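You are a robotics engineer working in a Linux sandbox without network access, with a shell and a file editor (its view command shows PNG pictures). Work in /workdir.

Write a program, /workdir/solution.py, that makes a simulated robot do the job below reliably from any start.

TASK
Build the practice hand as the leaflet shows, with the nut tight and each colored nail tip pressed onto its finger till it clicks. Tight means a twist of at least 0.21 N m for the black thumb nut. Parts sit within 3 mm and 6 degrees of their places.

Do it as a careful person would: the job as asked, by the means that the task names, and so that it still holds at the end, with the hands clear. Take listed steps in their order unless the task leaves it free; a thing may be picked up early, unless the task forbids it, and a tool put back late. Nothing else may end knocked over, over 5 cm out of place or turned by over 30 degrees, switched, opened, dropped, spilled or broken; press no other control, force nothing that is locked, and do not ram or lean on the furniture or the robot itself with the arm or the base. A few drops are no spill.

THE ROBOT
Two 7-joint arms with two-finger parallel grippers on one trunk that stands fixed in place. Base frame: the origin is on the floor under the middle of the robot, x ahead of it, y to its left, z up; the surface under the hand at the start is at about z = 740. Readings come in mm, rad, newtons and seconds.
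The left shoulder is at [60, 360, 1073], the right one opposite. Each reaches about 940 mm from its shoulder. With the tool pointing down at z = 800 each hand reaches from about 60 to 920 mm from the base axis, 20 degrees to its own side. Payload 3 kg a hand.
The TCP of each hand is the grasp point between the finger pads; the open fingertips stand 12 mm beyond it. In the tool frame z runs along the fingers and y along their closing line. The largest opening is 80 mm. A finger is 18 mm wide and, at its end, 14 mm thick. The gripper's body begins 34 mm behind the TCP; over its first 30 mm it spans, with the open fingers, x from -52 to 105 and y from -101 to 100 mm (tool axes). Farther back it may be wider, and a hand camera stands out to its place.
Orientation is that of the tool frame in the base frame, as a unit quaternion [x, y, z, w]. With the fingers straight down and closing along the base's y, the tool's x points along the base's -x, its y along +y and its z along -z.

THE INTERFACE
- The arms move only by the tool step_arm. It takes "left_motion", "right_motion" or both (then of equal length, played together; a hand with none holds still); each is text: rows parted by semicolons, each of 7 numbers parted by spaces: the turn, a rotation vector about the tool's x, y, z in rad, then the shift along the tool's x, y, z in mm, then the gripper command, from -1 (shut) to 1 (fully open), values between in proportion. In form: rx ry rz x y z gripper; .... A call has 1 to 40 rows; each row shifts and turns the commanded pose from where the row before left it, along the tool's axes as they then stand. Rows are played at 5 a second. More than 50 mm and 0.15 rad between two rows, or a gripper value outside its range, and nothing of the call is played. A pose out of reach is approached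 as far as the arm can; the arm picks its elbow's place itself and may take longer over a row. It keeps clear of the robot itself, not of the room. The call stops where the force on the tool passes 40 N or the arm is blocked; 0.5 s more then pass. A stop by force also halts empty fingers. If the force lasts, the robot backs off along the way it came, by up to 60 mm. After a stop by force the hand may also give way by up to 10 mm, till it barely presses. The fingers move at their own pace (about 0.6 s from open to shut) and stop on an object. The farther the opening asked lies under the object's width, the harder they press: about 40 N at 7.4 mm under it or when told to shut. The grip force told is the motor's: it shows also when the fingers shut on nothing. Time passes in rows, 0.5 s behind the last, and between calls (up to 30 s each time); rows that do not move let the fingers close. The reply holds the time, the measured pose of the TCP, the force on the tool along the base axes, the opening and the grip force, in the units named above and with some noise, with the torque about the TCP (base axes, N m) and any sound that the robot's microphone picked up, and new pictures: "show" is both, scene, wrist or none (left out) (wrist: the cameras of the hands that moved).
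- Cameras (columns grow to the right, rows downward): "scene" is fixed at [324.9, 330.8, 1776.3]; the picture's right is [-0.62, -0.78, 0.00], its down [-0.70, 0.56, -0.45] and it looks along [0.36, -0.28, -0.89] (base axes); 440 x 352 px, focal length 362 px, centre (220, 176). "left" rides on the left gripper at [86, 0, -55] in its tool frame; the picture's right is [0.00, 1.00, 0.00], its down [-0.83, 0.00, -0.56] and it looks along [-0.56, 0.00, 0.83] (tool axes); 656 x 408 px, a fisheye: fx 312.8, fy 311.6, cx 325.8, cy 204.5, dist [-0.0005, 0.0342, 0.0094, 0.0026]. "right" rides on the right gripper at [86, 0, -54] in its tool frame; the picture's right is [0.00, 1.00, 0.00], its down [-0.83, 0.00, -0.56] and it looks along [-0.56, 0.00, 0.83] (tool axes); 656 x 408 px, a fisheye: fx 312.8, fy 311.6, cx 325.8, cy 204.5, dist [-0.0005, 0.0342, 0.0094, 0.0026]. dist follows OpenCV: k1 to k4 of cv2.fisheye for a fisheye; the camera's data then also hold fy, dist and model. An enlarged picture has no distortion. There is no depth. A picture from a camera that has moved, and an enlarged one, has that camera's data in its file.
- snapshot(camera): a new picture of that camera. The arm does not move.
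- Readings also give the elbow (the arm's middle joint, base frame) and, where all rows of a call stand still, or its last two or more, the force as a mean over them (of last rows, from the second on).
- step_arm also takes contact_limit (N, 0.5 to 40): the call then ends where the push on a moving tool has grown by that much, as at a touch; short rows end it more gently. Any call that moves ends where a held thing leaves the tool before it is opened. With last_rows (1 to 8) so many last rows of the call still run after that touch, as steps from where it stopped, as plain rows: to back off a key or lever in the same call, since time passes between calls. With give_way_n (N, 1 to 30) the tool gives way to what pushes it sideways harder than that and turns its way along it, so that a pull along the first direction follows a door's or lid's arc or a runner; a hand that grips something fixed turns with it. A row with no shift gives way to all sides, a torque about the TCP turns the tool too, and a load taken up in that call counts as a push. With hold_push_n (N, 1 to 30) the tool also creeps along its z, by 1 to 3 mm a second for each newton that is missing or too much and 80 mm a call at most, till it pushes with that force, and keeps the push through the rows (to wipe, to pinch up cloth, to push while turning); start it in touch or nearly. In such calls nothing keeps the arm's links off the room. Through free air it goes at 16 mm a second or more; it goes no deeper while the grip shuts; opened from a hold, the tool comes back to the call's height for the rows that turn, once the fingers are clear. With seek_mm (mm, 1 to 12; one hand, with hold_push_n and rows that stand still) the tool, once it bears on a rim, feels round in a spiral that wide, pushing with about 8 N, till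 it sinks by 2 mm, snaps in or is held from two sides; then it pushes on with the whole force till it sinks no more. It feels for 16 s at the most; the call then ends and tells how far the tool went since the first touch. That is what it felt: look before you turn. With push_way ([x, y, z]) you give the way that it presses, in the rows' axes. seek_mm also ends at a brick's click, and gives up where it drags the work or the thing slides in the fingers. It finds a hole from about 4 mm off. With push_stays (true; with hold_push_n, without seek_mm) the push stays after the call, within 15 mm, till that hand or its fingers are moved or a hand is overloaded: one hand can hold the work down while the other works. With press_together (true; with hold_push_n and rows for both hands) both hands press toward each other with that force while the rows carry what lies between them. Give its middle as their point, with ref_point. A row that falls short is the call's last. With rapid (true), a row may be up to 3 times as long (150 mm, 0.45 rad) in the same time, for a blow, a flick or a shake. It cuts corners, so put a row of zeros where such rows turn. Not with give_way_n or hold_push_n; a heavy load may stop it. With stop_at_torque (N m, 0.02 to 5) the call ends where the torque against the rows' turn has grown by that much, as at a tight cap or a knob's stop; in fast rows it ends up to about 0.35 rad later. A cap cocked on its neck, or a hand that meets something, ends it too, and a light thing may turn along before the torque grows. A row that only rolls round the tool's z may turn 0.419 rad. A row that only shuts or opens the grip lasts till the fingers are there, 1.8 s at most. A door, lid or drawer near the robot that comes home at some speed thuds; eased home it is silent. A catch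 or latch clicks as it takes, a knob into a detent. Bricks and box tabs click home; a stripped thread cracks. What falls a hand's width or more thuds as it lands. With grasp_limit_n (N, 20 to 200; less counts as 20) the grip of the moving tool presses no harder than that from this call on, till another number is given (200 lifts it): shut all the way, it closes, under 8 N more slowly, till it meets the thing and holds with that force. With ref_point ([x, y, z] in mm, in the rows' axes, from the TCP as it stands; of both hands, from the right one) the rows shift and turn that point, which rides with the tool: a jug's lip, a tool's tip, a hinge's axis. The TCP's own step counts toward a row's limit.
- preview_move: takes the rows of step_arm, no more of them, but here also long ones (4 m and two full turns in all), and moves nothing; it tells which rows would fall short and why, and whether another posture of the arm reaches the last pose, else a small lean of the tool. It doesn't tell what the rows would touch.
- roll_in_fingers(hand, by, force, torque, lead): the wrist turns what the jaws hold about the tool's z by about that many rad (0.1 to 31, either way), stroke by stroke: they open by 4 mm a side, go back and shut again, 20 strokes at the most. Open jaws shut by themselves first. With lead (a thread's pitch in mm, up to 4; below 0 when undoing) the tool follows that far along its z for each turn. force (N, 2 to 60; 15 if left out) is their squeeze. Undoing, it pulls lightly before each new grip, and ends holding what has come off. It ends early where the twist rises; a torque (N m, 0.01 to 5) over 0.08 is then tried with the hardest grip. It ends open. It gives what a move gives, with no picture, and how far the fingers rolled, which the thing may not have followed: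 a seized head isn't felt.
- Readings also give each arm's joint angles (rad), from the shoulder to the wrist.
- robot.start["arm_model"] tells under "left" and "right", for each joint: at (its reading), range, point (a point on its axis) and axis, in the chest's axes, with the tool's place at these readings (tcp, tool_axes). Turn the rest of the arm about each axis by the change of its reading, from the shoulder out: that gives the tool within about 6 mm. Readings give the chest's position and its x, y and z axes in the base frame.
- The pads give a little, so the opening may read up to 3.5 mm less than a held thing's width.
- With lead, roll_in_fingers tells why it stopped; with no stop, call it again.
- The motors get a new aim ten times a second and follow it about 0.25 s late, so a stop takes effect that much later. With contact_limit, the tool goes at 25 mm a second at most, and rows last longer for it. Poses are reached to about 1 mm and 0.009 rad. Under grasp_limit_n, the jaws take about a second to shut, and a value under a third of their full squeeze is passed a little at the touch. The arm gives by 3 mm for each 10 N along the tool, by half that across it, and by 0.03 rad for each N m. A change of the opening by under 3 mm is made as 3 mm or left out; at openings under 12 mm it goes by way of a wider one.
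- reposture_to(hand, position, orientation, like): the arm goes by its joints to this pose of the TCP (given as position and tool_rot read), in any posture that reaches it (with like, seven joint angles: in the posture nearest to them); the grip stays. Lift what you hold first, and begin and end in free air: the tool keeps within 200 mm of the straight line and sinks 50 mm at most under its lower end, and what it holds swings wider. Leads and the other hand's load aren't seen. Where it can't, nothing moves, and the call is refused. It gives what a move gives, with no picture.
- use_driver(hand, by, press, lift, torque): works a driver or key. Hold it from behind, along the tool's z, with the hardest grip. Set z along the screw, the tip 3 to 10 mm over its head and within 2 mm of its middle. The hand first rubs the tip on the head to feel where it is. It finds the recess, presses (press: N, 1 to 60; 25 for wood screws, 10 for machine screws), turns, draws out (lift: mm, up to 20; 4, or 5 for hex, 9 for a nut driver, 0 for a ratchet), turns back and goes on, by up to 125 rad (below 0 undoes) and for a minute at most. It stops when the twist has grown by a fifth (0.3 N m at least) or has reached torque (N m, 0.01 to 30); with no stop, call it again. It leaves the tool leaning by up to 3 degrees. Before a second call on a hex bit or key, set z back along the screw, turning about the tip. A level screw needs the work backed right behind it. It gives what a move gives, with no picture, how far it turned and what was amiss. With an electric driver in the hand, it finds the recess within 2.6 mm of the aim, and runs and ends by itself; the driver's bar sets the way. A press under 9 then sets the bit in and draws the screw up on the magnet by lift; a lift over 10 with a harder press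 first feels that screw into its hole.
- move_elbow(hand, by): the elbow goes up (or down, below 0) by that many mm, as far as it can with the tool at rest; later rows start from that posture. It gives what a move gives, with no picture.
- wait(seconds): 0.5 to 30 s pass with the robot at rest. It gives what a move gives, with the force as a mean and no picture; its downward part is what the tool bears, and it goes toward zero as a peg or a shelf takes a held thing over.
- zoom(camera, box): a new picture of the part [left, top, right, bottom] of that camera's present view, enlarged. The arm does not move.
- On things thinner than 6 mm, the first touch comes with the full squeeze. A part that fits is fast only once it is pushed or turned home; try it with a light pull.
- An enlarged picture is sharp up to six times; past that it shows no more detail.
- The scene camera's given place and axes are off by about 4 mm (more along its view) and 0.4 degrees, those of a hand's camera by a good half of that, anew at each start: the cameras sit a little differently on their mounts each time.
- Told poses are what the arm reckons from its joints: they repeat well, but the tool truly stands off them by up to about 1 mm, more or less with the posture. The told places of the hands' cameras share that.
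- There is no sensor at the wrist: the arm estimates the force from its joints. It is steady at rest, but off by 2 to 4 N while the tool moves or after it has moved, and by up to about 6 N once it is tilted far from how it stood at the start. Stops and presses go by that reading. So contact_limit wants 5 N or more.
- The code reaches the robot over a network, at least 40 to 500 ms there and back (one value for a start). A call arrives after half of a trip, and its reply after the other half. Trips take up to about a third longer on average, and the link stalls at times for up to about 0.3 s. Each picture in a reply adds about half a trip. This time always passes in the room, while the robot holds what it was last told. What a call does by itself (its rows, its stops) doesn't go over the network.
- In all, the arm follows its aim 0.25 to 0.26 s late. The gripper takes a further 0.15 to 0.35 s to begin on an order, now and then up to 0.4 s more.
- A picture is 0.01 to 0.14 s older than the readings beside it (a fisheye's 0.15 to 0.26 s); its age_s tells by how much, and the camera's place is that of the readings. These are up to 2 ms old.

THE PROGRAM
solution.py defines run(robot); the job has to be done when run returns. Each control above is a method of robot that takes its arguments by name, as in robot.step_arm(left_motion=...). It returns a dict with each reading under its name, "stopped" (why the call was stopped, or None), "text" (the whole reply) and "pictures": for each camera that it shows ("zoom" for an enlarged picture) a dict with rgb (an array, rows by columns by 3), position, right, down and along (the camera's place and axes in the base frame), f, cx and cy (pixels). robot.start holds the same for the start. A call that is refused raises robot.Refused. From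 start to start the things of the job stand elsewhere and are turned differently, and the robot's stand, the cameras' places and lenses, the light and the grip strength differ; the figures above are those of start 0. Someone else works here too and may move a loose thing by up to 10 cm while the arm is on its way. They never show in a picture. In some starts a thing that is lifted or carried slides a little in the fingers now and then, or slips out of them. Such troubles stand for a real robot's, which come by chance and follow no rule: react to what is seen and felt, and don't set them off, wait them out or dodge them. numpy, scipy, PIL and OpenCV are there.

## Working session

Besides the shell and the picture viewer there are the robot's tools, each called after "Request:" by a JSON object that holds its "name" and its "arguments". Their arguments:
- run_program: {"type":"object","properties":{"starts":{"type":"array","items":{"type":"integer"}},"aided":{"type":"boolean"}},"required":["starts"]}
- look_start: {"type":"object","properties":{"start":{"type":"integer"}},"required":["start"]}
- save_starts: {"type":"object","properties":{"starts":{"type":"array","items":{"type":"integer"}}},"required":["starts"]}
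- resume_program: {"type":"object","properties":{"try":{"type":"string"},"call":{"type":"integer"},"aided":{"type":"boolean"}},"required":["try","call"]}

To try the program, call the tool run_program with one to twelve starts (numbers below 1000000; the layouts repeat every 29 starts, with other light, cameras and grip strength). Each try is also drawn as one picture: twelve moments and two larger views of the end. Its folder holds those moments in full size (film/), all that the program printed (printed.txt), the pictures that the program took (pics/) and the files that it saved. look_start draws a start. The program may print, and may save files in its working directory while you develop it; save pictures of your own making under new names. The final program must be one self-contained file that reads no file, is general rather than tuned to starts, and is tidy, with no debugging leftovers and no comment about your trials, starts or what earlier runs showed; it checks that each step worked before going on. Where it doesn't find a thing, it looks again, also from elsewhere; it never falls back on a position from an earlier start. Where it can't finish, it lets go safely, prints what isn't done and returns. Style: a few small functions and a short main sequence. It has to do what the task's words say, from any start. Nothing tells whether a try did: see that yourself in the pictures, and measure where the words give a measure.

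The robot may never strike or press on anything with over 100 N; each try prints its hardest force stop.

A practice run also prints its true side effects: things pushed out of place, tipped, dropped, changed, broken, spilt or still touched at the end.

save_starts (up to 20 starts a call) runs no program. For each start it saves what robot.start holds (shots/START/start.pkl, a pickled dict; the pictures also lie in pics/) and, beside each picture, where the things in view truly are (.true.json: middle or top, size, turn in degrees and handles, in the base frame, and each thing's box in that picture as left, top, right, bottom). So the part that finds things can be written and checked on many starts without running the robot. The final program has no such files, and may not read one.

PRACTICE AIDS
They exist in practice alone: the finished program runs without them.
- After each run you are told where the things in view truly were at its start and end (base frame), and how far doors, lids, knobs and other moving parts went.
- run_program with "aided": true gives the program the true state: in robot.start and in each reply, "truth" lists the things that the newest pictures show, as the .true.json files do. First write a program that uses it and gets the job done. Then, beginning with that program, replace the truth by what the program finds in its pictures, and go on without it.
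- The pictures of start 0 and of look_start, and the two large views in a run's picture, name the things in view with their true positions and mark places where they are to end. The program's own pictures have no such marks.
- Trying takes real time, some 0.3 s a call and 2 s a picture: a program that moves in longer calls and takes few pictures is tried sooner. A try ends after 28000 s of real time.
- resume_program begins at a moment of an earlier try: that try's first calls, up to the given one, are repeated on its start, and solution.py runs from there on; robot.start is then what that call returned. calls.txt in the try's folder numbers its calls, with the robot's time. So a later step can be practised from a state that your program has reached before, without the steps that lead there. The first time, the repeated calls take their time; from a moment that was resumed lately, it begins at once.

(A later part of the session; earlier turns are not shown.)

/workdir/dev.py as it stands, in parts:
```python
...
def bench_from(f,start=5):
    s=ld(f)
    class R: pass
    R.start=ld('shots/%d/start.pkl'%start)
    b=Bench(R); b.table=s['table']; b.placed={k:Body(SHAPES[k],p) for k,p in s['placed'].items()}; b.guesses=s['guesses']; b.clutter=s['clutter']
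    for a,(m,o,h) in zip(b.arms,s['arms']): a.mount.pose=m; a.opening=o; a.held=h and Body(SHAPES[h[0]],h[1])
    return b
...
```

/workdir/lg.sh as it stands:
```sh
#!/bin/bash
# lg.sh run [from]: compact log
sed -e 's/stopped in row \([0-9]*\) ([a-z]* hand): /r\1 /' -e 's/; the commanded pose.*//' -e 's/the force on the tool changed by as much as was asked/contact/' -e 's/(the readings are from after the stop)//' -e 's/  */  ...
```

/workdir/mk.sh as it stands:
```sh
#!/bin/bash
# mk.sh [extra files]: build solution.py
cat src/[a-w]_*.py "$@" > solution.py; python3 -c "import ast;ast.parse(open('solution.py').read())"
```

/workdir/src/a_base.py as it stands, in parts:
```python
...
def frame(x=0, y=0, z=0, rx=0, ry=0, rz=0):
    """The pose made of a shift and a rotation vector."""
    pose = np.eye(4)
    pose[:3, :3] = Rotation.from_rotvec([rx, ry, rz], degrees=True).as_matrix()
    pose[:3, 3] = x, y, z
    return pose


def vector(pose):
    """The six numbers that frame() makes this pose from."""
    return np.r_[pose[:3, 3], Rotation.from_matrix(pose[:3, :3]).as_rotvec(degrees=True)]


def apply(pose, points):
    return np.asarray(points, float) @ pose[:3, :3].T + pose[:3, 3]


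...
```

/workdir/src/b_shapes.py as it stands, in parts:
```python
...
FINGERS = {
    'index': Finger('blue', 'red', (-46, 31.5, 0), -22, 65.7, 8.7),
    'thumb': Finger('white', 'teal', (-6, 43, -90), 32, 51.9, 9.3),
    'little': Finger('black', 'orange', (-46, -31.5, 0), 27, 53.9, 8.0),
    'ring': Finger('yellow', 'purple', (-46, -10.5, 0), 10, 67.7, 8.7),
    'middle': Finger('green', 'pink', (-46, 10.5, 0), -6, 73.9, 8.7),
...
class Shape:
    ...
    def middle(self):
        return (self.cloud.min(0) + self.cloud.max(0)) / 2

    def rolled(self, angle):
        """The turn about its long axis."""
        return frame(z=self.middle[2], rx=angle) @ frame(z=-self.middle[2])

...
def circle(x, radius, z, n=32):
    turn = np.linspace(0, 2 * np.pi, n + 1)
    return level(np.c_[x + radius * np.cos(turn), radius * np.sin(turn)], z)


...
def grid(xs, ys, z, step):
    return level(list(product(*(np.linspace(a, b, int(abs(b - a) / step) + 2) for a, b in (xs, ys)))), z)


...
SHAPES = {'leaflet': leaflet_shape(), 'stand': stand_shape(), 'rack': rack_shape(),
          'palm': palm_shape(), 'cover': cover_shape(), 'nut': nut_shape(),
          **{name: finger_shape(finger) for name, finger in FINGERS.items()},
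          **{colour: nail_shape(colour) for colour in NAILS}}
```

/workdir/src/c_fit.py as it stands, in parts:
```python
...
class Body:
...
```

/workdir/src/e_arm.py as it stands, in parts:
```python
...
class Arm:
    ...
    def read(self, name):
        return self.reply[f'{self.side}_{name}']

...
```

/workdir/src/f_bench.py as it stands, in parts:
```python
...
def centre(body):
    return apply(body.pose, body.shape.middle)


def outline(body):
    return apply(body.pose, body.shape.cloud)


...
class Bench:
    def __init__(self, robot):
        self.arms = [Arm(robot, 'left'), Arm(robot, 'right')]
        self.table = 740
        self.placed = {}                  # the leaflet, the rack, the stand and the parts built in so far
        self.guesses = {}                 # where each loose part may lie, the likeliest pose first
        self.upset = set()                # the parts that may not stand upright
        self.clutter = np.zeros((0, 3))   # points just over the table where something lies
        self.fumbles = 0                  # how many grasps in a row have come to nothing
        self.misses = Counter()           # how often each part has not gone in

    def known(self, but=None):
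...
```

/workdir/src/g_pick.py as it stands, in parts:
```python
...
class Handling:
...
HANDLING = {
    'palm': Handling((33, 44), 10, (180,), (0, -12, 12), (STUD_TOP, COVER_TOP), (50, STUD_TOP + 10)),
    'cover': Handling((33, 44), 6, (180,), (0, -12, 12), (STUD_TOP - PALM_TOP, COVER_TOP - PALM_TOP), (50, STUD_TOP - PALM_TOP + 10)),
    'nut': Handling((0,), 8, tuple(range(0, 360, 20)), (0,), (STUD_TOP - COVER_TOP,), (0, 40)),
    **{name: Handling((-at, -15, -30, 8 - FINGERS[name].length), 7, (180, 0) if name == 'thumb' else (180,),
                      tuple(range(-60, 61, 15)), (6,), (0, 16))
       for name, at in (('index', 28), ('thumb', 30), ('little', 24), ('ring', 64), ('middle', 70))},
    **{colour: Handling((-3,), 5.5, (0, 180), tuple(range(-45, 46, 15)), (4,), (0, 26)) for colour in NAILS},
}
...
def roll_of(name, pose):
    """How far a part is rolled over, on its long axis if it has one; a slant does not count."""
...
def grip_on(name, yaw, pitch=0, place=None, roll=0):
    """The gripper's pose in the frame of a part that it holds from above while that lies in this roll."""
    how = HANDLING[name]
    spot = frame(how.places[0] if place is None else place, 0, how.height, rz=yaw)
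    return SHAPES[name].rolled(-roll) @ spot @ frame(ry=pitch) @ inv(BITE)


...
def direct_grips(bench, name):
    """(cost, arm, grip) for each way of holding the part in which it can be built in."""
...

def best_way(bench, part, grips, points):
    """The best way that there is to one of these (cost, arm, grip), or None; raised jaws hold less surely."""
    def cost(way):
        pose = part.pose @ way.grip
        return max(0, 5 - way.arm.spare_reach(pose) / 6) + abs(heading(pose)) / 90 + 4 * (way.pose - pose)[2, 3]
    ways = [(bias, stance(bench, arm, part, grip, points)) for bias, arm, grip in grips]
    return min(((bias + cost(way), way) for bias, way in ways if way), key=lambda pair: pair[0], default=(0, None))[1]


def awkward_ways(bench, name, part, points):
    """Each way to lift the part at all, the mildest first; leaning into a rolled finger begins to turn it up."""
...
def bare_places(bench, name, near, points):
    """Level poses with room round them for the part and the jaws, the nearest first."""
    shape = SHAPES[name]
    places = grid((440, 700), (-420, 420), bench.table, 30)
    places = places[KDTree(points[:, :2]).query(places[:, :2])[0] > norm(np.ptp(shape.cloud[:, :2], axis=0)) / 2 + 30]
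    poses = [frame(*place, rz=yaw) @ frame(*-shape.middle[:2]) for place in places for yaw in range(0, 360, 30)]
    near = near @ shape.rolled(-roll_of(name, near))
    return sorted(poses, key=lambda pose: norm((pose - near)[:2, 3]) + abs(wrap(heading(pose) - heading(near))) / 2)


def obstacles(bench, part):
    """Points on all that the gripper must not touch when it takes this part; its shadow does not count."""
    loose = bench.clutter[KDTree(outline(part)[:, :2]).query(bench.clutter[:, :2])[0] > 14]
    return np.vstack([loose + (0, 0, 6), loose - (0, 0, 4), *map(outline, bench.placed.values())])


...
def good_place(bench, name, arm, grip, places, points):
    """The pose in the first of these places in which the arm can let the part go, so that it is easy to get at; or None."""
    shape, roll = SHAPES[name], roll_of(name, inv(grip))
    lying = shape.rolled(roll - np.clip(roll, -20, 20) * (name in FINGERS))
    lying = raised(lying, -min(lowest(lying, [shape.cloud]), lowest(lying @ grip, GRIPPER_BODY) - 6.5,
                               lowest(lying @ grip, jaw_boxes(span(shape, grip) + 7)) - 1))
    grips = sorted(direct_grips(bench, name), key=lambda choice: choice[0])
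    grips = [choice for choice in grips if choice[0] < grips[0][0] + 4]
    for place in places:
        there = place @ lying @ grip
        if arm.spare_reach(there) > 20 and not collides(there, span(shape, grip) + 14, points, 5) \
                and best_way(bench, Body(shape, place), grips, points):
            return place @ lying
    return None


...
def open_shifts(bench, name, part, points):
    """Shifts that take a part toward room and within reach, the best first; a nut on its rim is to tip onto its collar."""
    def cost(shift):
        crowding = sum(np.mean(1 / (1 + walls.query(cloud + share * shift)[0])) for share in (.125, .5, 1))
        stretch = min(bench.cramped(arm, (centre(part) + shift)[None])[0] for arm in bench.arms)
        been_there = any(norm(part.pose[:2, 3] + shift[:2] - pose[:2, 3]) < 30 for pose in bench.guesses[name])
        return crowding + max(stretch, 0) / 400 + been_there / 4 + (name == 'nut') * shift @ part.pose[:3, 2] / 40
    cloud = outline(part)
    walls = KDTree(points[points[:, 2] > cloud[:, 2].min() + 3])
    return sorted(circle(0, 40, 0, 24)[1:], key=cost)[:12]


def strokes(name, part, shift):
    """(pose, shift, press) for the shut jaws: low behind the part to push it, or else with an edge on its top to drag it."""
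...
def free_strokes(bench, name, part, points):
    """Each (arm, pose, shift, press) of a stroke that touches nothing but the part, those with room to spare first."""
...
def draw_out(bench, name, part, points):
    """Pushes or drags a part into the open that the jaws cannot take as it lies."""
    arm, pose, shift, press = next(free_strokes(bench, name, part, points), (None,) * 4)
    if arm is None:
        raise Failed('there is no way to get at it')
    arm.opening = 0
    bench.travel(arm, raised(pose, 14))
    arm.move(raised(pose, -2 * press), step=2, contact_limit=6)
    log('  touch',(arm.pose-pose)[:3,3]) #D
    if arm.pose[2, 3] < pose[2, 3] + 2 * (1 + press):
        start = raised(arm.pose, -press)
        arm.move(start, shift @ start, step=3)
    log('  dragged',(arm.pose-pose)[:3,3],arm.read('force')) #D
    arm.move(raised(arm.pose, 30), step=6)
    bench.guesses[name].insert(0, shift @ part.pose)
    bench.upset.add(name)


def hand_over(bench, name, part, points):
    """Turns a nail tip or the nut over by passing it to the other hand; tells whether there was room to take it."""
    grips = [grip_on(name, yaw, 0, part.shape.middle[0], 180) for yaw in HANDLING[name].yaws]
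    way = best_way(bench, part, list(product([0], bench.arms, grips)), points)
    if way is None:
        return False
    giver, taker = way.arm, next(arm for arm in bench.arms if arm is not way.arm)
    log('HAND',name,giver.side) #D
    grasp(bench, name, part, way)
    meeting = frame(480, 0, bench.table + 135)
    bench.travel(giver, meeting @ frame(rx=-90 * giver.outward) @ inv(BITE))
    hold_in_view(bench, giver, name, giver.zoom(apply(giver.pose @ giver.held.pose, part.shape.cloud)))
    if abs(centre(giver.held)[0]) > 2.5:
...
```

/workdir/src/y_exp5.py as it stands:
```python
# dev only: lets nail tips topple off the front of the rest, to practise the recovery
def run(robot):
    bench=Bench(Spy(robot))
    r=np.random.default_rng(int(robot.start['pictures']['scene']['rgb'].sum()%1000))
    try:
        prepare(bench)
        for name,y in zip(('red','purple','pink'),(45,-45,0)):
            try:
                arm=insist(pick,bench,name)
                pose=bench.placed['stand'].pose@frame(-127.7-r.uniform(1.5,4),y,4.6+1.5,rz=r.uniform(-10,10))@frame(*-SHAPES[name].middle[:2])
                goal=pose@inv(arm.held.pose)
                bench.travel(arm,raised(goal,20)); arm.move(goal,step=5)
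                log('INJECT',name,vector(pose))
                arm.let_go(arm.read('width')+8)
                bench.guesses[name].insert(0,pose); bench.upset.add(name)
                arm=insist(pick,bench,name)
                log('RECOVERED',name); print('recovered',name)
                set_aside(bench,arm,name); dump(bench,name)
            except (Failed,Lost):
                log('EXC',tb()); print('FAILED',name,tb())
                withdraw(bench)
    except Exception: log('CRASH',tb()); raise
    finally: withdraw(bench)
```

```bash
cd /workdir; for s in 126 129 117 124; do echo == $s; ./lg.sh 044_start$s | grep -E "INJECT|FAILED|DRAG|EXC|TRANSFER|HAND|force on|EXAMINE|TRUTH.*tilt [1-9]|RECOV|touch" | cut -c1-170; done
```

```text
== 126
[29] INJECT red [516.35 4.58 767.88 0.02 0. -2.07]
[38] EXAMINE red [ 465.06 6.13 747.42 -23.58 -178.45 0. ] sup 0.98 0.98 []
[38] TRUTH red mine-true [ 0.32 0.44 -0.41] yaw 158.9 tilt 180 true [471.0, 4.0, 744.0] -105.0 [740.0, 747.0]
[38] HAND red left
[43] TRUTH red mine-true [-0.28 0.28 0.12] yaw 107.7 tilt 180 true [471.0, 4.0, 744.0] -105.0 [740.0, 747.0]
[47] TRUTH red mine-true [ 0.49 -0.35 0.08] yaw -151.1 tilt 93 true [480.0, -4.0, 875.0] -119.0 [866.0, 884.0]
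[69] EXAMINE red [427.21 -15.73 739.77 0. -0. 179.63] sup 1.00 1.00 []
[77] RECOVERED red
[95] INJECT purple [515.98 -84.68 767.85 0.02 0. 4.48]
[106] EXAMINE purple [503.04 -86.13 739.78 0.1 -0.04 -2.06] sup 0.89 0.99 []
[106] TRUTH purple mine-true [ 2.57 1.1 -5.39] yaw 6.9 tilt 23 true [494.0, -87.0, 749.0] -99.0 [740.0, 758.0]
[106] DRAG purple left press 2 pose [489.57 -85.89 759.56 0. 0. 0. ] way [-40. 0. 0.] margin 3.3
[109] touch [1.13 0.29 7.34]
[118] EXAMINE purple [501.9 -87.17 744.32 13.15 -12.2 -4.77] sup 0.93 0.99 []
[118] TRUTH purple mine-true [ 0.76 -0.31 -2.34] yaw 4.2 tilt 23 true [494.0, -87.0, 749.0] -99.0 [740.0, 758.0]
[118] DRAG purple left press 2 pose [487.76 -87.3 763.45 0. 0. 0. ] way [-40. 0. 0.] margin 3.3
[121] touch [0.14 0.6 2.35]
[131] EXAMINE purple [501.52 -87.7 744.79 12.34 -13.81 -5.57] sup 0.94 0.98 []
[131] TRUTH purple mine-true [ 0.32 0.32 -2.05] yaw 3.4 tilt 22 true [494.0, -88.0, 749.0] -99.0 [740.0, 757.0]
[131] DRAG purple left press 2 pose [487.32 -87.67 763.8 0. 0. 0. ] way [-40. 0. 0.] margin 3.3
[134] touch [-0.02 -0.43 1.8 ]
[144] EXAMINE purple [500.7 -87.41 744.52 12.81 -12.94 -5.6 ] sup 0.91 0.98 []
[144] TRUTH purple mine-true [ 0.53 0.58 -1.21] yaw 3.4 tilt 22 true [493.0, -88.0, 748.0] -99.0 [740.0, 757.0]
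[144] DRAG purple left press 2 pose [486.53 -87.41 763.6 0. 0. 0. ] way [-40. 0. 0.] margin 3.3
[147] touch [ 0.47 -0.29 2.1 ]
[157] EXAMINE purple [496.19 -88.79 739.77 0. 0. -9.11] sup 1.00 0.98 []
[157] DRAG purple left press 2 pose [482.8 -87.76 759.55 0. 0. 0. ] way [-38.64 -10.35 0. ] margin 3.3
[160] touch [ 1.4 0.76 -0.05]
[170] EXAMINE purple [ 469.05 -100.06 739.77 0. 0. -12.75] sup 0.99 1.00 []
[178] RECOVERED purple
[196] INJECT pink [517.46 -39.61 767.87 0.02 0. 5.13]
[206] EXAMINE pink [504.39 -41.75 746.11 0.03 -0.01 5.77] sup 0.93 0.95 []
[206] TRUTH pink mine-true [-0.06 -0.4 -0.07] yaw 8.8 tilt 28 true [498.0, -42.0, 750.0] -93.0 [740.0, 759.0]
[206] DRAG pink left press 2 pose [490.94 -42.39 765.89 0. 0. 0. ] way [-38.64 -10.35 0. ] margin 3.3
[209] touch [ 0.76 -0.01 1.31]
[219] EXAMINE pink [506.19 -41.27 745.96 10.82 -17.04 1.98] sup 0.95 0.94 []
[219] TRUTH pink mine-true [ 0.9 0.96 -1.36] yaw 5.0 tilt 28 true [498.0, -43.0, 749.0] -93.0 [740.0, 759.0]
[219] DRAG pink left press 2 pose [491.9 -42.03 764.64 0. 0. 0. ] way [-38.64 -10.35 0. ] margin 3.3
[222] touch [0.5 0.63 2.86]
[233] EXAMINE pink [506.44 -41.52 744.97 13.61 -13.33 3.25] sup 0.90 0.97 []
[233] TRUTH pink mine-true [ 1.3 0.38 -1.94] yaw 6.3 tilt 27 true [498.0, -43.0, 749.0] -93.0 [740.0, 759.0]
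[233] DRAG pink left press 2 pose [492.3 -42.61 763.93 0. 0. 0. ] way [-38.64 -10.35 0. ] margin 3.3
[236] touch [-0. -0.39 3.67]
[246] EXAMINE pink [506.52 -41.3 745.09 13.94 -13.64 3.61] sup 0.93 0.98 []
[246] TRUTH pink mine-true [ 1.38 0.55 -1.86] yaw 6.6 tilt 27 true [498.0, -43.0, 749.0] -93.0 [740.0, 759.0]
[246] DRAG pink left press 2 pose [492.38 -42.44 764.03 0. 0. 0. ] way [-38.64 -10.35 0. ] margin 3.3
[249] touch [0.22 0.84 3.87]
[259] EXAMINE pink [504.99 -42.93 747.5 4.68 -22.54 -0.24] sup 0.96 0.96 []
[259] TRUTH pink mine-true [-0.46 -0.1 -0.46] yaw 2.8 tilt 27 true [498.0, -43.0, 749.0] -93.0 [740.0, 759.0]
[259] DRAG pink left press 2 pose [490.54 -43.09 765.67 0. 0. 0. ] way [-38.64 -10.35 0. ] margin 3.3
[262] touch [0.26 0.39 0.93]
[272] EXAMINE pink [505.47 -42.25 747. 9.65 -20.62 1.5 ] sup 0.93 0.98 []
[272] TRUTH pink mine-true [ 0.08 0.13 -0.75] yaw 3.5 tilt 27 true [498.0, -43.0, 749.0] -92.0 [740.0, 759.0]
[272] DRAG pink left press 2 pose [491.08 -42.86 765.37 0. 0. 0. ] way [-38.64 -10.35 0. ] margin 3.3
[275] touch [1.32 0.16 2.43]
[285] EXAMINE pink [505.34 -42.94 747.45 4.23 -22.34 0.29] sup 0.97 0.98 []
[285] TRUTH pink mine-true [-0.1 -0.16 -0.49] yaw 2.3 tilt 27 true [498.0, -43.0, 749.0] -92.0 [740.0, 759.0]
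[285] DRAG pink left press 2 pose [490.9 -43.15 765.63 0. 0. 0. ] way [-38.64 -10.35 0. ] margin 3.3
[288] touch [-0.3 0.25 0.97]
[298] EXAMINE pink [505.92 -41.75 745.15 13.75 -13.8 4.32] sup 0.93 0.98 []
[298] TRUTH pink mine-true [ 0.78 0.02 -1.82] yaw 6.4 tilt 27 true [498.0, -43.0, 749.0] -92.0 [740.0, 759.0]
[298] DRAG pink left press 2 pose [491.78 -42.97 764.07 0. 0. 0. ] way [-38.64 -10.35 0. ] margin 3.3
[301] touch [ 1.22 -0.73 3.53]
[311] EXAMINE pink [505.23 -42.24 747.5 4.53 -22.51 0.38] sup 0.97 0.95 []
[311] TRUTH pink mine-true [-0.21 0.52 -0.46] yaw 2.4 tilt 27 true [498.0, -43.0, 749.0] -92.0 [740.0, 759.0]
[311] DRAG pink left press 2 pose [490.79 -42.47 765.67 0. 0. 0. ] way [-38.64 -10.35 0. ] margin 3.3
[314] touch [ 0.71 -0.23 1.53]
[324] EXAMINE pink [506.36 -42.14 745.19 10.41 -14.56 3.81] sup 0.97 0.96 []
[324] TRUTH pink mine-true [ 1.17 -0.13 -1.83] yaw 5.8 tilt 27 true [498.0, -43.0, 749.0] -92.0 [740.0, 759.0]
[324] DRAG pink left press 2 pose [492.17 -43.12 764.08 0. 0. 0. ] way [-38.64 -10.35 0. ] margin 3.3
[327] touch [ 0.43 -0.78 3.62]
[338] EXAMINE pink [506.49 -41.71 745.05 13.13 -13.54 4.78] sup 0.91 0.96 []
[338] TRUTH pink mine-true [ 1.36 0.04 -1.89] yaw 5.8 tilt 27 true [498.0, -43.0, 749.0] -91.0 [740.0, 759.0]
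[338] DRAG pink left press 2 pose [492.36 -42.95 763.99 0. 0. 0. ] way [-38.64 -10.35 0. ] margin 3.3
[341] touch [-0.06 0.05 3.31]
[351] EXAMINE pink [506.56 -41.72 745.03 13.18 -13.43 5.09] sup 0.91 0.97 []
[351] TRUTH pink mine-true [ 1.44 0.99 -1.91] yaw 6.1 tilt 27 true [498.0, -44.0, 749.0] -91.0 [740.0, 759.0]
[351] DRAG pink left press 2 pose [492.44 -43. 763.98 0. 0. 0. ] way [-38.64 -10.35 0. ] margin 3.3
[354] touch [ 0.86 -0.5 4.12]
[356] EXC Failed('there is no way to take it') @ run:1658 > insist:1531 > pick:1354
== 129
[29] INJECT red [565.66 105.82 768.07 -0. -0.03 9.92]
[38] EXAMINE red [ 506.48 119.55 747.68 -58.65 -170.18 0. ] sup 0.97 0.97 []
[38] TRUTH red mine-true [ 0.58 -0.44 -0.14] yaw 88.9 tilt 180 true [511.0, 116.0, 744.0] -128.0 [740.0, 747.0]
[38] HAND red left
[43] TRUTH red mine-true [-0.11 0.12 0.32] yaw 49.5 tilt 180 true [511.0, 116.0, 744.0] -128.0 [740.0, 747.0]
[48] TRUTH red mine-true [ 0.26 0.6 -0.24] yaw 166.3 tilt 92 true [480.0, -3.0, 875.0] -78.0 [866.0, 883.0]
[70] EXAMINE red [ 462.17 -14.18 740.03 -0. -0. -179.69] sup 0.99 0.99 []
[78] RECOVERED red
[95] INJECT purple [566.59 13.79 768.07 0. -0.03 -8.14]
[104] EXAMINE purple [569.21 5.44 740.3 -0.05 0.1 -28.6 ] sup 0.98 0.76 ['stand']
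[104] TRUTH purple mine-true [ 9.53 -4.46 -9.86] yaw -27.6 tilt 70 true [554.0, 13.0, 754.0] -91.0 [740.0, 767.0]
[104] EXAMINE purple [560.4 13.11 756.9 -0.87 -70.1 -1.1 ] sup 0.99 1.00 []
[104] TRUTH purple mine-true [ 0.6 0.24 -1.89] yaw -0.3 tilt 70 true [554.0, 13.0, 754.0] -91.0 [740.0, 767.0]
[104] DRAG purple left press 2 pose [547.6 13.25 777.16 0. 0. 0. ] way [-40. 0. 0.] margin 3.3
[106] touch [ 0. -0.55 0.54]
[115] EXAMINE purple [ 517.5 14.46 747.68 0.61 -180. 0. ] sup 0.99 1.00 []
[115] TRUTH purple mine-true [ 0.97 0.5 -0.14] yaw 111.5 tilt 180 true [523.0, 14.0, 744.0] -90.0 [740.0, 747.0]
[115] HAND purple left
[120] TRUTH purple mine-true [-0.28 -0.09 0.18] yaw 45.2 tilt 180 true [523.0, 14.0, 744.0] -90.0 [740.0, 747.0]
[124] TRUTH purple mine-true [-0.08 0.73 -0.11] yaw -138.7 tilt 90 true [480.0, -3.0, 875.0] -132.0 [867.0, 883.0]
[146] EXAMINE purple [461.76 46.81 740.03 0. -0. 177.18] sup 1.00 1.00 []
[153] RECOVERED purple
[171] INJECT pink [565.78 59.26 768.07 0. -0.03 -3.93]
[180] EXAMINE pink [ 510.96 62.23 747.68 -15.81 -179.3 0. ] sup 0.99 0.99 []
[180] TRUTH pink mine-true [ 0.33 0.09 -0.14] yaw 155.9 tilt 180 true [517.0, 61.0, 744.0] -100.0 [740.0, 747.0]
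[180] HAND pink left
[185] TRUTH pink mine-true [-0.46 0.03 0.41] yaw 108.0 tilt 180 true [517.0, 61.0, 744.0] -100.0 [740.0, 747.0]
[190] TRUTH pink mine-true [-1.19 0.57 0.05] yaw 115.7 tilt 90 true [480.0, -4.0, 875.0] -27.0 [867.0, 883.0]
[212] EXAMINE pink [ 462.75 -72.07 740.03 -0. -0. -179.89] sup 1.00 1.00 []
[220] RECOVERED pink
== 117
[20] TRANSFER thumb right roll 0 grip [-17.51 0. 13.54 -32.8 0. 176.99] there [ -1.4 -1.77 1.6 16.13 0. -42.01] open 57
[34] TRANSFER ring right roll 0 grip [-14.27 -0. 13.96 9.42 -0. 179.75] there [ 0.53 0.52 2.96 -4.7 -0. -44.75] open 55
[60] INJECT red [617.06 -45.79 768.35 0. 0.04 -5. ]
[70] EXAMINE red [570.02 -37.2 747.82 25.24 178.22 0. ] sup 0.96 0.98 []
[70] TRUTH red mine-true [ 0.24 0. -0. ] yaw -173.5 tilt 180 true [576.0, -39.0, 744.0] -107.0 [740.0, 747.0]
[70] HAND red left
[76] TRUTH red mine-true [-0.3 -0.17 0.35] yaw -80.3 tilt 180 true [576.0, -39.0, 744.0] -107.0 [740.0, 747.0]
[81] TRUTH red mine-true [-0.52 -0.29 -0.56] yaw -5.5 tilt 88 true [480.0, -2.0, 876.0] 95.0 [867.0, 884.0]
[102] EXAMINE red [463.74 14.18 740.17 0. -0. 179.41] sup 1.00 1.00 []
[110] RECOVERED red
[127] INJECT purple [ 615.22 -135.33 768.34 0. 0.03 -0.99]
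[137] EXAMINE purple [ 611.35 -130.67 744.77 -0.03 -0.04 17.2 ] sup 0.92 0.91 ['stand']
[137] TRUTH purple mine-true [ 3.16 3.42 -4.41] yaw 18.2 tilt 54 true [602.0, -136.0, 753.0] -91.0 [740.0, 766.0]
[137] EXAMINE purple [ 605.72 -135.33 757. 1.35 -55.89 -0.03] sup 1.00 1.00 []
[137] TRUTH purple mine-true [-3.07 0.66 0.79] yaw 1.0 tilt 54 true [602.0, -136.0, 753.0] -91.0 [740.0, 766.0]
[137] TRANSFER purple left roll 0 grip [ -1.9 -0. 12.41 14.12 -0. 179.45] there [ 0. 0. 0. -0. 0. 0.] open 30
[143] TRUTH purple mine-true [-0.33 -0.33 1.7 ] yaw 0.9 tilt 54 true [602.0, -136.0, 753.0] -91.0 [740.0, 766.0]
[158] EXAMINE purple [ 559.9 -129.74 740.17 -0. 0. 0.82] sup 1.00 1.00 []
[167] RECOVERED purple
[185] INJECT pink [615.29 -91.15 768.35 0. 0.04 -8.24]
[195] EXAMINE pink [ 574.47 -80.58 747.82 -9.95 -179.72 -0. ] sup 0.98 1.00 []
[195] TRUTH pink mine-true [-1.09 0.71 -0. ] yaw -148.4 tilt 180 true [582.0, -82.0, 744.0] -97.0 [740.0, 747.0]
[195] HAND pink left
[201] TRUTH pink mine-true [-0.98 0.29 0.29] yaw -67.3 tilt 180 true [582.0, -82.0, 744.0] -97.0 [740.0, 747.0]
[206] TRUTH pink mine-true [-1.61 -0.01 -0.32] yaw 73.5 tilt 90 true [480.0, -3.0, 875.0] 16.0 [867.0, 883.0]
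[228] EXAMINE pink [ 492.04 -12.42 740.17 -0. -0. -179.68] sup 0.99 1.00 []
[236] RECOVERED pink
== 124
[29] INJECT red [567.31 4.11 768.71 -0.02 -0.06 2.38]
[38] EXAMINE red [564.23 -2.49 744.43 -13.91 8.08 -23.56] sup 1.00 0.82 ['stand']
[38] TRUTH red mine-true [ 6.06 -3.04 -4.34] yaw -23.7 tilt 59 true [553.0, 4.0, 753.0] -90.0 [740.0, 767.0]
[38] EXAMINE red [559.98 3.19 757.93 -0.32 -57.59 -1.5 ] sup 1.00 1.00 []
[38] TRUTH red mine-true [ 0.28 -0.62 1.51] yaw -1.6 tilt 59 true [553.0, 4.0, 753.0] -90.0 [740.0, 767.0]
[38] DRAG red left press 2 pose [546.28 3.39 776.67 0. 0. 0. ] way [-38.64 -10.35 0. ] margin 3.3
[40] touch [ 0.92 -0.49 0.63]
[50] EXAMINE red [ 518.48 0.37 748.41 3.81 -179.96 -0. ] sup 0.98 1.00 []
[50] TRUTH red mine-true [-0.05 -1.36 0.58] yaw -118.3 tilt 180 true [525.0, 2.0, 744.0] -87.0 [740.0, 747.0]
[50] TRANSFER red left roll 180 grip [ -3. 0. -4.85 -180. -0. -0. ] there [ 0. -0. 1. 0. -0. 0.] open 30
[56] TRUTH red mine-true [ 1.17 -0.91 0.71] yaw 62.2 tilt 180 true [525.0, 2.0, 744.0] -87.0 [740.0, 747.0]
[70] EXAMINE red [ 490.38 -14.71 748.41 0.22 -180. -0. ] sup 0.98 1.00 []
[70] TRUTH red mine-true [-0.15 -0.7 0.58] yaw -137.2 tilt 180 true [497.0, -14.0, 744.0] -90.0 [740.0, 747.0]
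[70] HAND red left
[76] TRUTH red mine-true [-0.7 -0.8 0.75] yaw -62.8 tilt 180 true [497.0, -14.0, 744.0] -90.0 [740.0, 747.0]
[81] TRUTH red mine-true [-0.01 0.45 -0.19] yaw 129.5 tilt 90 true [480.0, -4.0, 876.0] -40.0 [868.0, 884.0]
[103] EXAMINE red [ 463.71 -14.67 740.76 -0. -0. -179.92] sup 0.99 1.00 []
[111] RECOVERED red
[129] INJECT purple [567.24 -85.2 768.74 -0.02 -0.06 8.52]
[140] EXAMINE purple [ 507.01 -89.01 748.41 0.78 -180. -0. ] sup 0.98 0.99 []
[140] TRUTH purple mine-true [ 0.48 -0.95 0.58] yaw -131.2 tilt 180 true [513.0, -88.0, 744.0] -89.0 [740.0, 747.0]
[140] HAND purple left
[146] TRUTH purple mine-true [-0.3 -0.84 0.89] yaw -65.4 tilt 180 true [513.0, -88.0, 744.0] -89.0 [740.0, 747.0]
[150] TRUTH purple mine-true [ 0.97 -0.16 0.13] yaw -31.8 tilt 89 true [481.0, -3.0, 876.0] 122.0 [868.0, 884.0]
[172] EXAMINE purple [463.09 -73.83 740.76 0. 0. 178.01] sup 0.99 1.00 []
[180] RECOVERED purple
[197] INJECT pink [567.16 -40.92 768.72 -0.02 -0.06 2.08]
[208] EXAMINE pink [ 501.26 -43.35 748.41 -1.11 -180. -0. ] sup 0.98 0.96 []
[208] TRUTH pink mine-true [ 0.74 -1.43 0.58] yaw -143.2 tilt 180 true [507.0, -42.0, 744.0] -91.0 [740.0, 747.0]
[208] HAND pink left
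[214] TRUTH pink mine-true [-21.52 79.88 2.42] yaw -177.8 tilt 180 true [530.0, -128.0, 744.0] -62.0 [740.0, 747.0]
[222] EXAMINE pink [ 523.41 -131.41 748.41 43.8 -174.59 0. ] sup 1.00 0.98 []
[222] TRUTH pink mine-true [-0.88 -0.35 0.58] yaw 150.4 tilt 180 true [530.0, -128.0, 744.0] -62.0 [740.0, 747.0]
[222] HAND pink left
[228] TRUTH pink mine-true [-0.96 -0.94 1. ] yaw 85.9 tilt 180 true [530.0, -128.0, 744.0] -62.0 [740.0, 747.0]
[232] TRUTH pink mine-true [-0.05 0.54 -0.3 ] yaw -1.6 tilt 90 true [481.0, -3.0, 876.0] 91.0 [868.0, 884.0]
[254] EXAMINE pink [ 428.49 -130.69 740.76 0. 0. 179.28] sup 0.99 1.00 []
[262] RECOVERED pink
```

```bash
cd /workdir && python3 - <<'EOF'
p='/workdir/src/g_pick.py'
s=open(p).read()
a='''    cloud = outline(part)
    walls = KDTree(points[points[:, 2] > cloud[:, 2].min() + 3])
    return sorted(circle(0, 40, 0, 24)[1:], key=cost)[:12]
'''
b='''
    def in_vain(shift):
        return sum(norm(centre(part) - place) < 5 and way @ shift > 25 * norm(way) for place, way in bench.strokes) // 2
    cloud = outline(part)
    walls = KDTree(points[points[:, 2] > cloud[:, 2].min() + 3])
    return sorted(sorted(circle(0, 40, 0, 24)[1:], key=cost)[:12], key=in_vain)
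'''
assert a in s; s=s.replace(a,b)
a='''    bench.guesses[name].insert(0, shift @ part.pose)
'''
b='''    bench.strokes.append((centre(part), shift[:3, 3]))
    bench.guesses[name].insert(0, shift @ part.pose)
'''
assert a in s; s=s.replace(a,b)
open(p,'w').write(s)
p='/workdir/src/f_bench.py'
s=open(p).read()
a='''        self.misses = Counter()           # how often each part has not gone in
'''
b=a+'''        self.strokes = []                 # from where and which way parts have been pushed or dragged
'''
assert a in s; open(p,'w').write(s.replace(a,b))
p='/workdir/src/y_exp5.py'
s=open(p).read()
s=s.replace("frame(-127.7-r.uniform(1.5,4),y,4.6+1.5,rz=r.uniform(-10,10))","frame(-143-r.uniform(0,1.5),y,-10+2,rz=r.uniform(-5,5))")
open(p,'w').write(s)
EOF
cat > t45.py <<'EOF'
from dev import *
b=bench_from('runs/044_start126/state_purple.pkl'); name='pink'
for vec in ([505.34,-42.94,747.45,4.23,-22.34,0.29],[506.44,-41.52,744.97,13.61,-13.33,3.25]):
    part=Body(SHAPES[name],frame(*vec)); pts=obstacles(b,part); b.strokes=[]
    print(centre(part), 'direct', best_way(b,part,direct_grips(b,name),pts), 'awk', next(awkward_ways(b,name,part,pts),None))
    for k in range(8):
        s=next(free_strokes(b,name,part,pts),None); print('  ',s[0].side,vector(s[1]),s[2][:2,3],s[3]); b.strokes.append((centre(part),s[2][:3,3]))
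EOF
python3 t45.py
```

```text
[497.9  -43.15 748.52] direct None awk None
   left [490.9  -43.15 765.64   0.     0.     0.  ] [-38.64 -10.35] 2
   left [490.9  -43.15 765.64   0.     0.     0.  ] [-38.64 -10.35] 2
   left [490.9  -43.15 765.64   0.     0.     0.  ] [-28.28  28.28] 2
   left [490.9  -43.15 765.64   0.     0.     0.  ] [-28.28  28.28] 2
   left [490.9  -43.15 765.64   0.     0.     0.  ] [-10.35 -38.64] 2
   left [490.9  -43.15 765.64   0.     0.     0.  ] [-10.35 -38.64] 2
   left [490.9  -43.15 765.64   0.     0.     0.  ] [-38.64 -10.35] 2
   left [490.9  -43.15 765.64   0.     0.     0.  ] [-38.64 -10.35] 2
[499.3  -42.61 747.07] direct None awk None
   left [492.3  -42.61 763.94   0.     0.     0.  ] [-38.64 -10.35] 2
   left [492.3  -42.61 763.94   0.     0.     0.  ] [-38.64 -10.35] 2
   left [492.3  -42.61 763.94   0.     0.     0.  ] [-28.28  28.28] 2
   left [492.3  -42.61 763.94   0.     0.     0.  ] [-28.28  28.28] 2
   left [492.3  -42.61 763.94   0.     0.     0.  ] [-10.35 -38.64] 2
   left [492.3  -42.61 763.94   0.     0.     0.  ] [-10.35 -38.64] 2
   left [492.3  -42.61 763.94   0.     0.     0.  ] [-38.64 -10.35] 2
   left [492.3  -42.61 763.94   0.     0.     0.  ] [-38.64 -10.35] 2
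```

```bash
cd /workdir && cat > t46.py <<'EOF'
from dev import *
b=bench_from('runs/044_start126/state_purple.pkl'); name='pink'
print(vector(b.placed['stand'].pose), SHAPES[name].cloud.min(0), SHAPES[name].cloud.max(0))
for x in (-16,-12,-8,-4,0,4): 
    c=SHAPES[name].cloud; print(x, abs(c[abs(c[:,0]-x)<1.6,1]).max(),end='; ')
print()
for places in ((-3,),(-3,-7),(-3,-9),(-3,-11)):
  HANDLING[name].places=places
  for vec in ([505.34,-42.94,747.45,4.23,-22.34,0.29],[506.44,-41.52,744.97,13.61,-13.33,3.25],[504.39,-41.75,746.11,0.03,-0.01,5.77],[503.04,-86.13,739.78,0.1,-0.04,-2.06],[501.9,-87.17,744.32,13.15,-12.2,-4.77]):
    part=Body(SHAPES[name],frame(*vec)); pts=obstacles(b,part); t=time.time()
    w=next(awkward_ways(b,name,part,pts),None)
    print(places,centre(part), w and (vector(w.grip),vector(w.pose),w.opening),'%.0fs'%(time.time()-t))
EOF
python3 t46.py
```

```text
[640.65 -40.13 761.77   0.02   0.     0.02] [-20.35  -7.83   0.  ] [7.4  7.85 7.65]
-16 6.1; -12 7.2; -8 7.75; -4 7.816666666666666; 0 7.849999999999999; 4 7.675; 
(-3,) [497.9  -43.15 748.52] None 1s
(-3,) [499.3  -42.61 747.07] None 1s
(-3,) [497.95 -42.39 749.93] None 2s
(-3,) [496.57 -85.89 743.6 ] None 2s
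(-3,) [494.76 -87.3  746.67] None 1s
(-3, -7) [497.9  -43.15 748.52] (array([-7. ,  0. , 12.5,  0. ,  0. ,  0. ]), array([494.12, -43.79, 761.32,   4.23, -22.34,   0.29]), np.float64(29.699999999999996)) 0s
(-3, -7) [499.3  -42.61 747.07] None 2s
(-3, -7) [497.95 -42.39 749.93] (array([ -8.46,   0.  ,  12.35,   0.  , -12.  ,   0.  ]), array([495.98, -42.61, 762.46,   0.63, -12.  ,   5.75]), np.float64(29.700000000000003)) 1s
(-3, -7) [496.57 -85.89 743.6 ] None 4s
(-3, -7) [494.76 -87.3  746.67] (array([ -6.63,  -0.  ,  12.49,   4.71,  -0.  , 179.94]), array([492.71, -89.17, 759.88, -14.08, -20.26, 173.85]), np.float64(22.700000000000006)) 0s
(-3, -9) [497.9  -43.15 748.52] (array([-9. ,  0. , 12.5,  0. ,  0. ,  0. ]), array([492.27, -43.77, 759.56,   4.23, -22.34,   0.29]), np.float64(29.699999999999996)) 0s
(-3, -9) [499.3  -42.61 747.07] None 2s
(-3, -9) [497.95 -42.39 749.93] (array([-10.46,   0.  ,  12.35,   0.  , -12.  ,   0.  ]), array([493.99, -42.81, 761.45,   0.63, -12.  ,   5.75]), np.float64(29.700000000000003)) 1s
(-3, -9) [496.57 -85.89 743.6 ] (array([-9.37,  0.  , 12.49,  0.  , -3.  ,  0.  ]), array([493.67, -85.81, 754.26,   0.05,  -3.04,  -2.06]), np.float64(29.700000000000003)) 0s
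(-3, -9) [494.76 -87.3  746.67] (array([ -8.27,  -0.  ,  12.46,   9.42,  -0.  , 179.75]), array([491.12, -88.99, 759.52,  -9.54, -20.47, 174.49]), np.float64(22.700000000000006)) 0s
(-3, -11) [497.9  -43.15 748.52] (array([-11. ,   0. ,  12.5,   0. ,   0. ,   0. ]), array([490.42, -43.75, 757.8 ,   4.23, -22.34,   0.29]), np.float64(29.66)) 0s
(-3, -11) [499.3  -42.61 747.07] None 2s
(-3, -11) [497.95 -42.39 749.93] (array([-11.37,   0.  ,  12.49,   0.  ,  -3.  ,   0.  ]), array([493.08, -42.9 , 760.6 ,   0.18,  -3.01,   5.77]), np.float64(29.660000000000007)) 0s
(-3, -11) [496.57 -85.89 743.6 ] (array([-11. ,   0. ,  12.5,   0. ,   0. ,   0. ]), array([492.04, -85.76, 753.27,   0.1 ,  -0.04,  -2.06]), np.float64(29.66)) 0s
(-3, -11) [494.76 -87.3  746.67] (array([-10.27,  -0.  ,  12.46,   9.42,  -0.  , 179.75]), array([489.17, -88.78, 759.13,  -9.54, -20.47, 174.49]), np.float64(22.660000000000004)) 0s
```

```bash
cd /workdir && ./lg.sh 043_start125 | sed -n 617,830p | grep -E "EXAMINE|TRUTH|ASIDE|TRANSFER|HAND|gap|down" | cut -c1-170 | head -60
```

```text
[492] gap 0.3 [ 1.25 -0.11 0.07]
[492] EXAMINE purple [ 448.79 -181.42 747.43 -133.79 120.41 -0. ] sup 0.98 0.99 []
[492] TRUTH purple mine-true [ 1.11 1.02 -0.39] yaw 165.6 tilt 180 true [447.0, -176.0, 744.0] 6.0 [740.0, 747.0]
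[492] TRANSFER purple right roll 180 grip [ -1.9 0. -4.76 -0. 171. 0. ] there [ 0.47 -0. 2.96 0. 0. -0. ] open 30
[497] TRUTH purple mine-true [ 1.02 -0.19 0.9 ] yaw 92.6 tilt 180 true [447.0, -176.0, 744.0] 6.0 [740.0, 747.0]
[500] ASIDE purple [ 439.99 -194.75 747.43 127.28 -127.28 -0. ] roll 180 drop 0.0
[502] down 1.396504872465698 gap 1.4
[511] gap -1.0 [0.68 0.38 0.34]
[511] EXAMINE purple [ 440.97 -194.13 747.43 -127.91 126.64 -0. ] sup 0.98 1.00 []
[511] TRUTH purple mine-true [ 0.91 0.35 -0.39] yaw 151.1 tilt 180 true [440.0, -188.0, 744.0] 1.0 [740.0, 747.0]
[511] TRANSFER purple right roll 180 grip [ -2.27 0. -4.81 -0. 174. 0. ] there [ 0.21 -0. 1.99 0. -0. -0. ] open 30
[516] TRUTH purple mine-true [ 0.52 -0.2 0.93] yaw 79.6 tilt 180 true [440.0, -188.0, 744.0] 1.0 [740.0, 747.0]
[518] ASIDE purple [ 439.99 -194.75 747.43 127.28 -127.28 -0. ] roll 180 drop 0.0
[520] down 1.1175126477339745 gap 1.1
[529] gap -1.1 [ 1.17 -0.04 0.1 ]
[529] EXAMINE purple [ 440.81 -194.19 747.43 -128.71 125.84 -0. ] sup 0.98 0.99 []
[529] TRUTH purple mine-true [ 0.67 0.28 -0.39] yaw 155.3 tilt 180 true [440.0, -188.0, 744.0] 1.0 [740.0, 747.0]
[529] TRANSFER purple right roll 180 grip [ -2.27 0. -4.81 -0. 174. 0. ] there [ 0.21 -0. 1.99 -0. 0. -0. ] open 30
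[534] TRUTH purple mine-true [ 0.71 -0.36 1. ] yaw 96.9 tilt 180 true [440.0, -188.0, 744.0] 1.0 [740.0, 747.0]
[536] ASIDE purple [ 439.99 -194.75 747.43 127.28 -127.28 -0. ] roll 180 drop 0.0
[538] down 1.192500958106848 gap 1.2
[547] gap -0.2 [0.62 0.51 0.4 ]
[547] EXAMINE purple [ 440.07 -193.84 747.43 -127.09 127.47 -0. ] sup 0.98 1.00 []
[547] TRUTH purple mine-true [ 1.09 0.63 -0.39] yaw 149.9 tilt 180 true [439.0, -188.0, 744.0] 0.0 [740.0, 747.0]
[547] TRANSFER purple right roll 180 grip [ -2.27 0. -4.81 -0. 174. 0. ] there [ 0.21 -0. 1.99 0. 0. 0. ] open 30
[552] TRUTH purple mine-true [ 0.89 -0.45 0.97] yaw 84.8 tilt 180 true [439.0, -188.0, 744.0] 0.0 [740.0, 747.0]
[554] ASIDE purple [ 439.99 -194.75 747.43 127.28 -127.28 -0. ] roll 180 drop 0.0
[556] down 1.164298044570387 gap 1.1
[565] gap -0.8 [0.64 0.45 0.36]
[565] EXAMINE purple [ 441.12 -193.8 747.43 -127.15 127.41 -0. ] sup 0.98 1.00 []
[565] TRUTH purple mine-true [ 1.13 0.67 -0.39] yaw 151.0 tilt 180 true [440.0, -188.0, 744.0] 0.0 [740.0, 747.0]
[565] TRANSFER purple right roll 180 grip [ -2.27 0. -4.81 -0. 174. 0. ] there [ 0.21 -0. 1.99 -0. -0. -0. ] open 30
[570] TRUTH purple mine-true [ 0.7 -0. 0.97] yaw 82.1 tilt 180 true [440.0, -188.0, 744.0] 0.0 [740.0, 747.0]
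[572] ASIDE purple [ 439.99 -194.75 747.43 127.28 -127.28 -0. ] roll 180 drop 0.0
[574] down 1.362904607354949 gap 1.3
[583] gap -0.6 [0.69 0.46 0.44]
[583] EXAMINE purple [ 440.06 -194.59 747.43 -127.6 126.95 -0. ] sup 0.98 1.00 []
[583] TRUTH purple mine-true [ 1.03 0.89 -0.39] yaw 167.7 tilt 180 true [439.0, -189.0, 744.0] 0.0 [740.0, 747.0]
[583] TRANSFER purple right roll 180 grip [ -2.27 0. -4.81 -0. 174. 0. ] there [ 0.21 -0. 1.99 0. 0. -0. ] open 30
[588] TRUTH purple mine-true [0.86 0.19 0.67] yaw 94.7 tilt 180 true [439.0, -189.0, 744.0] 0.0 [740.0, 747.0]
[590] ASIDE purple [ 439.99 -194.75 747.43 127.28 -127.28 -0. ] roll 180 drop 0.0
[592] down 1.2644297037418255 gap 1.3
[601] gap 0.0 [0.64 0.55 0.38]
[601] EXAMINE purple [ 440.57 -193.53 747.43 -127.83 126.73 -0. ] sup 0.99 1.00 []
[601] TRUTH purple mine-true [ 1.51 0.94 -0.39] yaw 157.4 tilt 180 true [439.0, -188.0, 744.0] 1.0 [740.0, 747.0]
[601] TRANSFER purple right roll 180 grip [ -2.27 0. -4.81 -0. 174. 0. ] there [ 0.21 -0. 1.99 0. 0. -0. ] open 30
[606] TRUTH purple mine-true [ 0.88 -0.25 0.8 ] yaw 85.1 tilt 180 true [439.0, -188.0, 744.0] 1.0 [740.0, 747.0]
[609] ASIDE purple [ 439.99 -194.75 747.43 127.28 -127.28 -0. ] roll 180 drop 0.0
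[611] down 1.1000632768502783 gap 1.1
[620] gap -1.9 [0.58 0.39 0.31]
[620] EXAMINE purple [ 440.38 -194.53 747.43 -127.79 126.77 -0. ] sup 0.98 1.00 []
[620] TRUTH purple mine-true [ 0.33 0.95 -0.39] yaw 158.0 tilt 180 true [440.0, -189.0, 744.0] 1.0 [740.0, 747.0]
[620] TRANSFER purple right roll 180 grip [ -2.27 0. -4.81 -0. 174. 0. ] there [ 0.21 -0. 1.99 0. 0. 0. ] open 30
[625] TRUTH purple mine-true [-0.1 0.53 0.92] yaw 88.1 tilt 180 true [440.0, -189.0, 744.0] 1.0 [740.0, 747.0]
[627] ASIDE purple [ 439.99 -194.75 747.43 127.28 -127.28 -0. ] roll 180 drop 0.0
[629] down 1.0094378251111493 gap 1.0
[638] gap -0.1 [0.51 0.5 0.44]
[638] EXAMINE purple [ 440.5 -194.33 747.43 -126.51 128.04 -0. ] sup 0.98 1.00 []
[638] TRUTH purple mine-true [ 0.58 1.14 -0.39] yaw 158.2 tilt 180 true [440.0, -189.0, 744.0] -1.0 [740.0, 747.0]
[638] TRANSFER purple right roll 180 grip [ -2.63 0. -4.84 -0. 177. 0. ] there [ 0.1 -0. 2. 0. 0. 0. ] open 30
```

```bash
cd /workdir && python3 - <<'EOF'
p='/workdir/src/g_pick.py'
s=open(p).read()
def sub(a,b):
    global s
    assert s.count(a)==1,a; s=s.replace(a,b)
sub("Handling((-3,), 5.5,","Handling((-3, -9), 5.5,")
sub('''def best_way(bench, part, grips, points):''','''def turning_grips(bench, name):
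    """(cost, arm, grip) for each way of holding an overturned nail tip or nut in which it can be handed over."""
    for arm, yaw in product(bench.arms, HANDLING[name].yaws):
        yield 0, arm, grip_on(name, yaw, 0, SHAPES[name].middle[0], 180)


def best_way(bench, part, grips, points):''')
sub('''    """Level poses with room round them for the part and the jaws, the nearest first."""
    shape = SHAPES[name]
    places = grid((440, 700), (-420, 420), bench.table, 30)
''','''    """Level poses elsewhere with room round them for the part and the jaws, the nearest first."""
    shape = SHAPES[name]
    places = grid((440, 700), (-420, 420), bench.table, 30)
    places = places[norm((places - apply(near, shape.middle))[:, :2], axis=1) > 12]
''')
sub('''    grips = sorted(direct_grips(bench, name), key=lambda choice: choice[0])
''','''    overturned = roll == 180 and name not in FINGERS
    grips = sorted((turning_grips if overturned else direct_grips)(bench, name), key=lambda choice: choice[0])
''')
sub('''best_way(bench, Body(shape, place), grips, points):''','''best_way(bench, Body(shape, place @ shape.rolled(180 * overturned)), grips, points):''')
sub('''    grips = [grip_on(name, yaw, 0, part.shape.middle[0], 180) for yaw in HANDLING[name].yaws]
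    way = best_way(bench, part, list(product([0], bench.arms, grips)), points)
''','''    way = best_way(bench, part, turning_grips(bench, name), points)
''')
open(p,'w').write(s)
EOF
cat > t47.py <<'EOF'
from dev import *
b=bench_from('runs/043_start125/state_orange.pkl'); name='purple'
part=Body(SHAPES[name],frame(440.81,-194.19,747.43,-128.71,125.84,0)); pts=obstacles(b,part)
print(best_way(b,part,turning_grips(b,name),pts))
w=next(awkward_ways(b,name,part,pts)); print(w.arm.side,vector(w.grip))
pose=good_place(b,name,w.arm,w.grip,bare_places(b,name,part.pose,pts),pts); print(vector(pose))
w=best_way(b,Body(SHAPES[name],pose),turning_grips(b,name),pts); print(w.arm.side,vector(w.pose))
# the nut
name='nut'; b=bench_from('runs/043_start125/state_cover.pkl')
part=Body(SHAPES[name],frame(480,-200,740)@SHAPES[name].rolled(180)); pts=obstacles(b,part); t=time.time()
w=next(awkward_ways(b,name,part,pts)); print(w.arm.side,vector(w.grip),roll_of(name,inv(w.grip)))
pose=good_place(b,name,w.arm,w.grip,bare_places(b,name,part.pose,pts),pts); print(vector(pose),time.time()-t)
EOF
python3 t47.py && ./mk.sh src/x_hooks.py src/y_exp5.py
```

```text
None
right [ -2.27   0.    -4.81  -0.   174.     0.  ]
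[ 439.99 -223.72  749.14  127.28 -127.28   -0.  ]
right [ 439.99 -217.24  753.99    0.      0.     90.  ]
left [   0.    0.    1. -180.   -0.   -0.] 180
[ 468.89 -217.24  755.78  180.      0.      0.  ] 1.816542148590088
```

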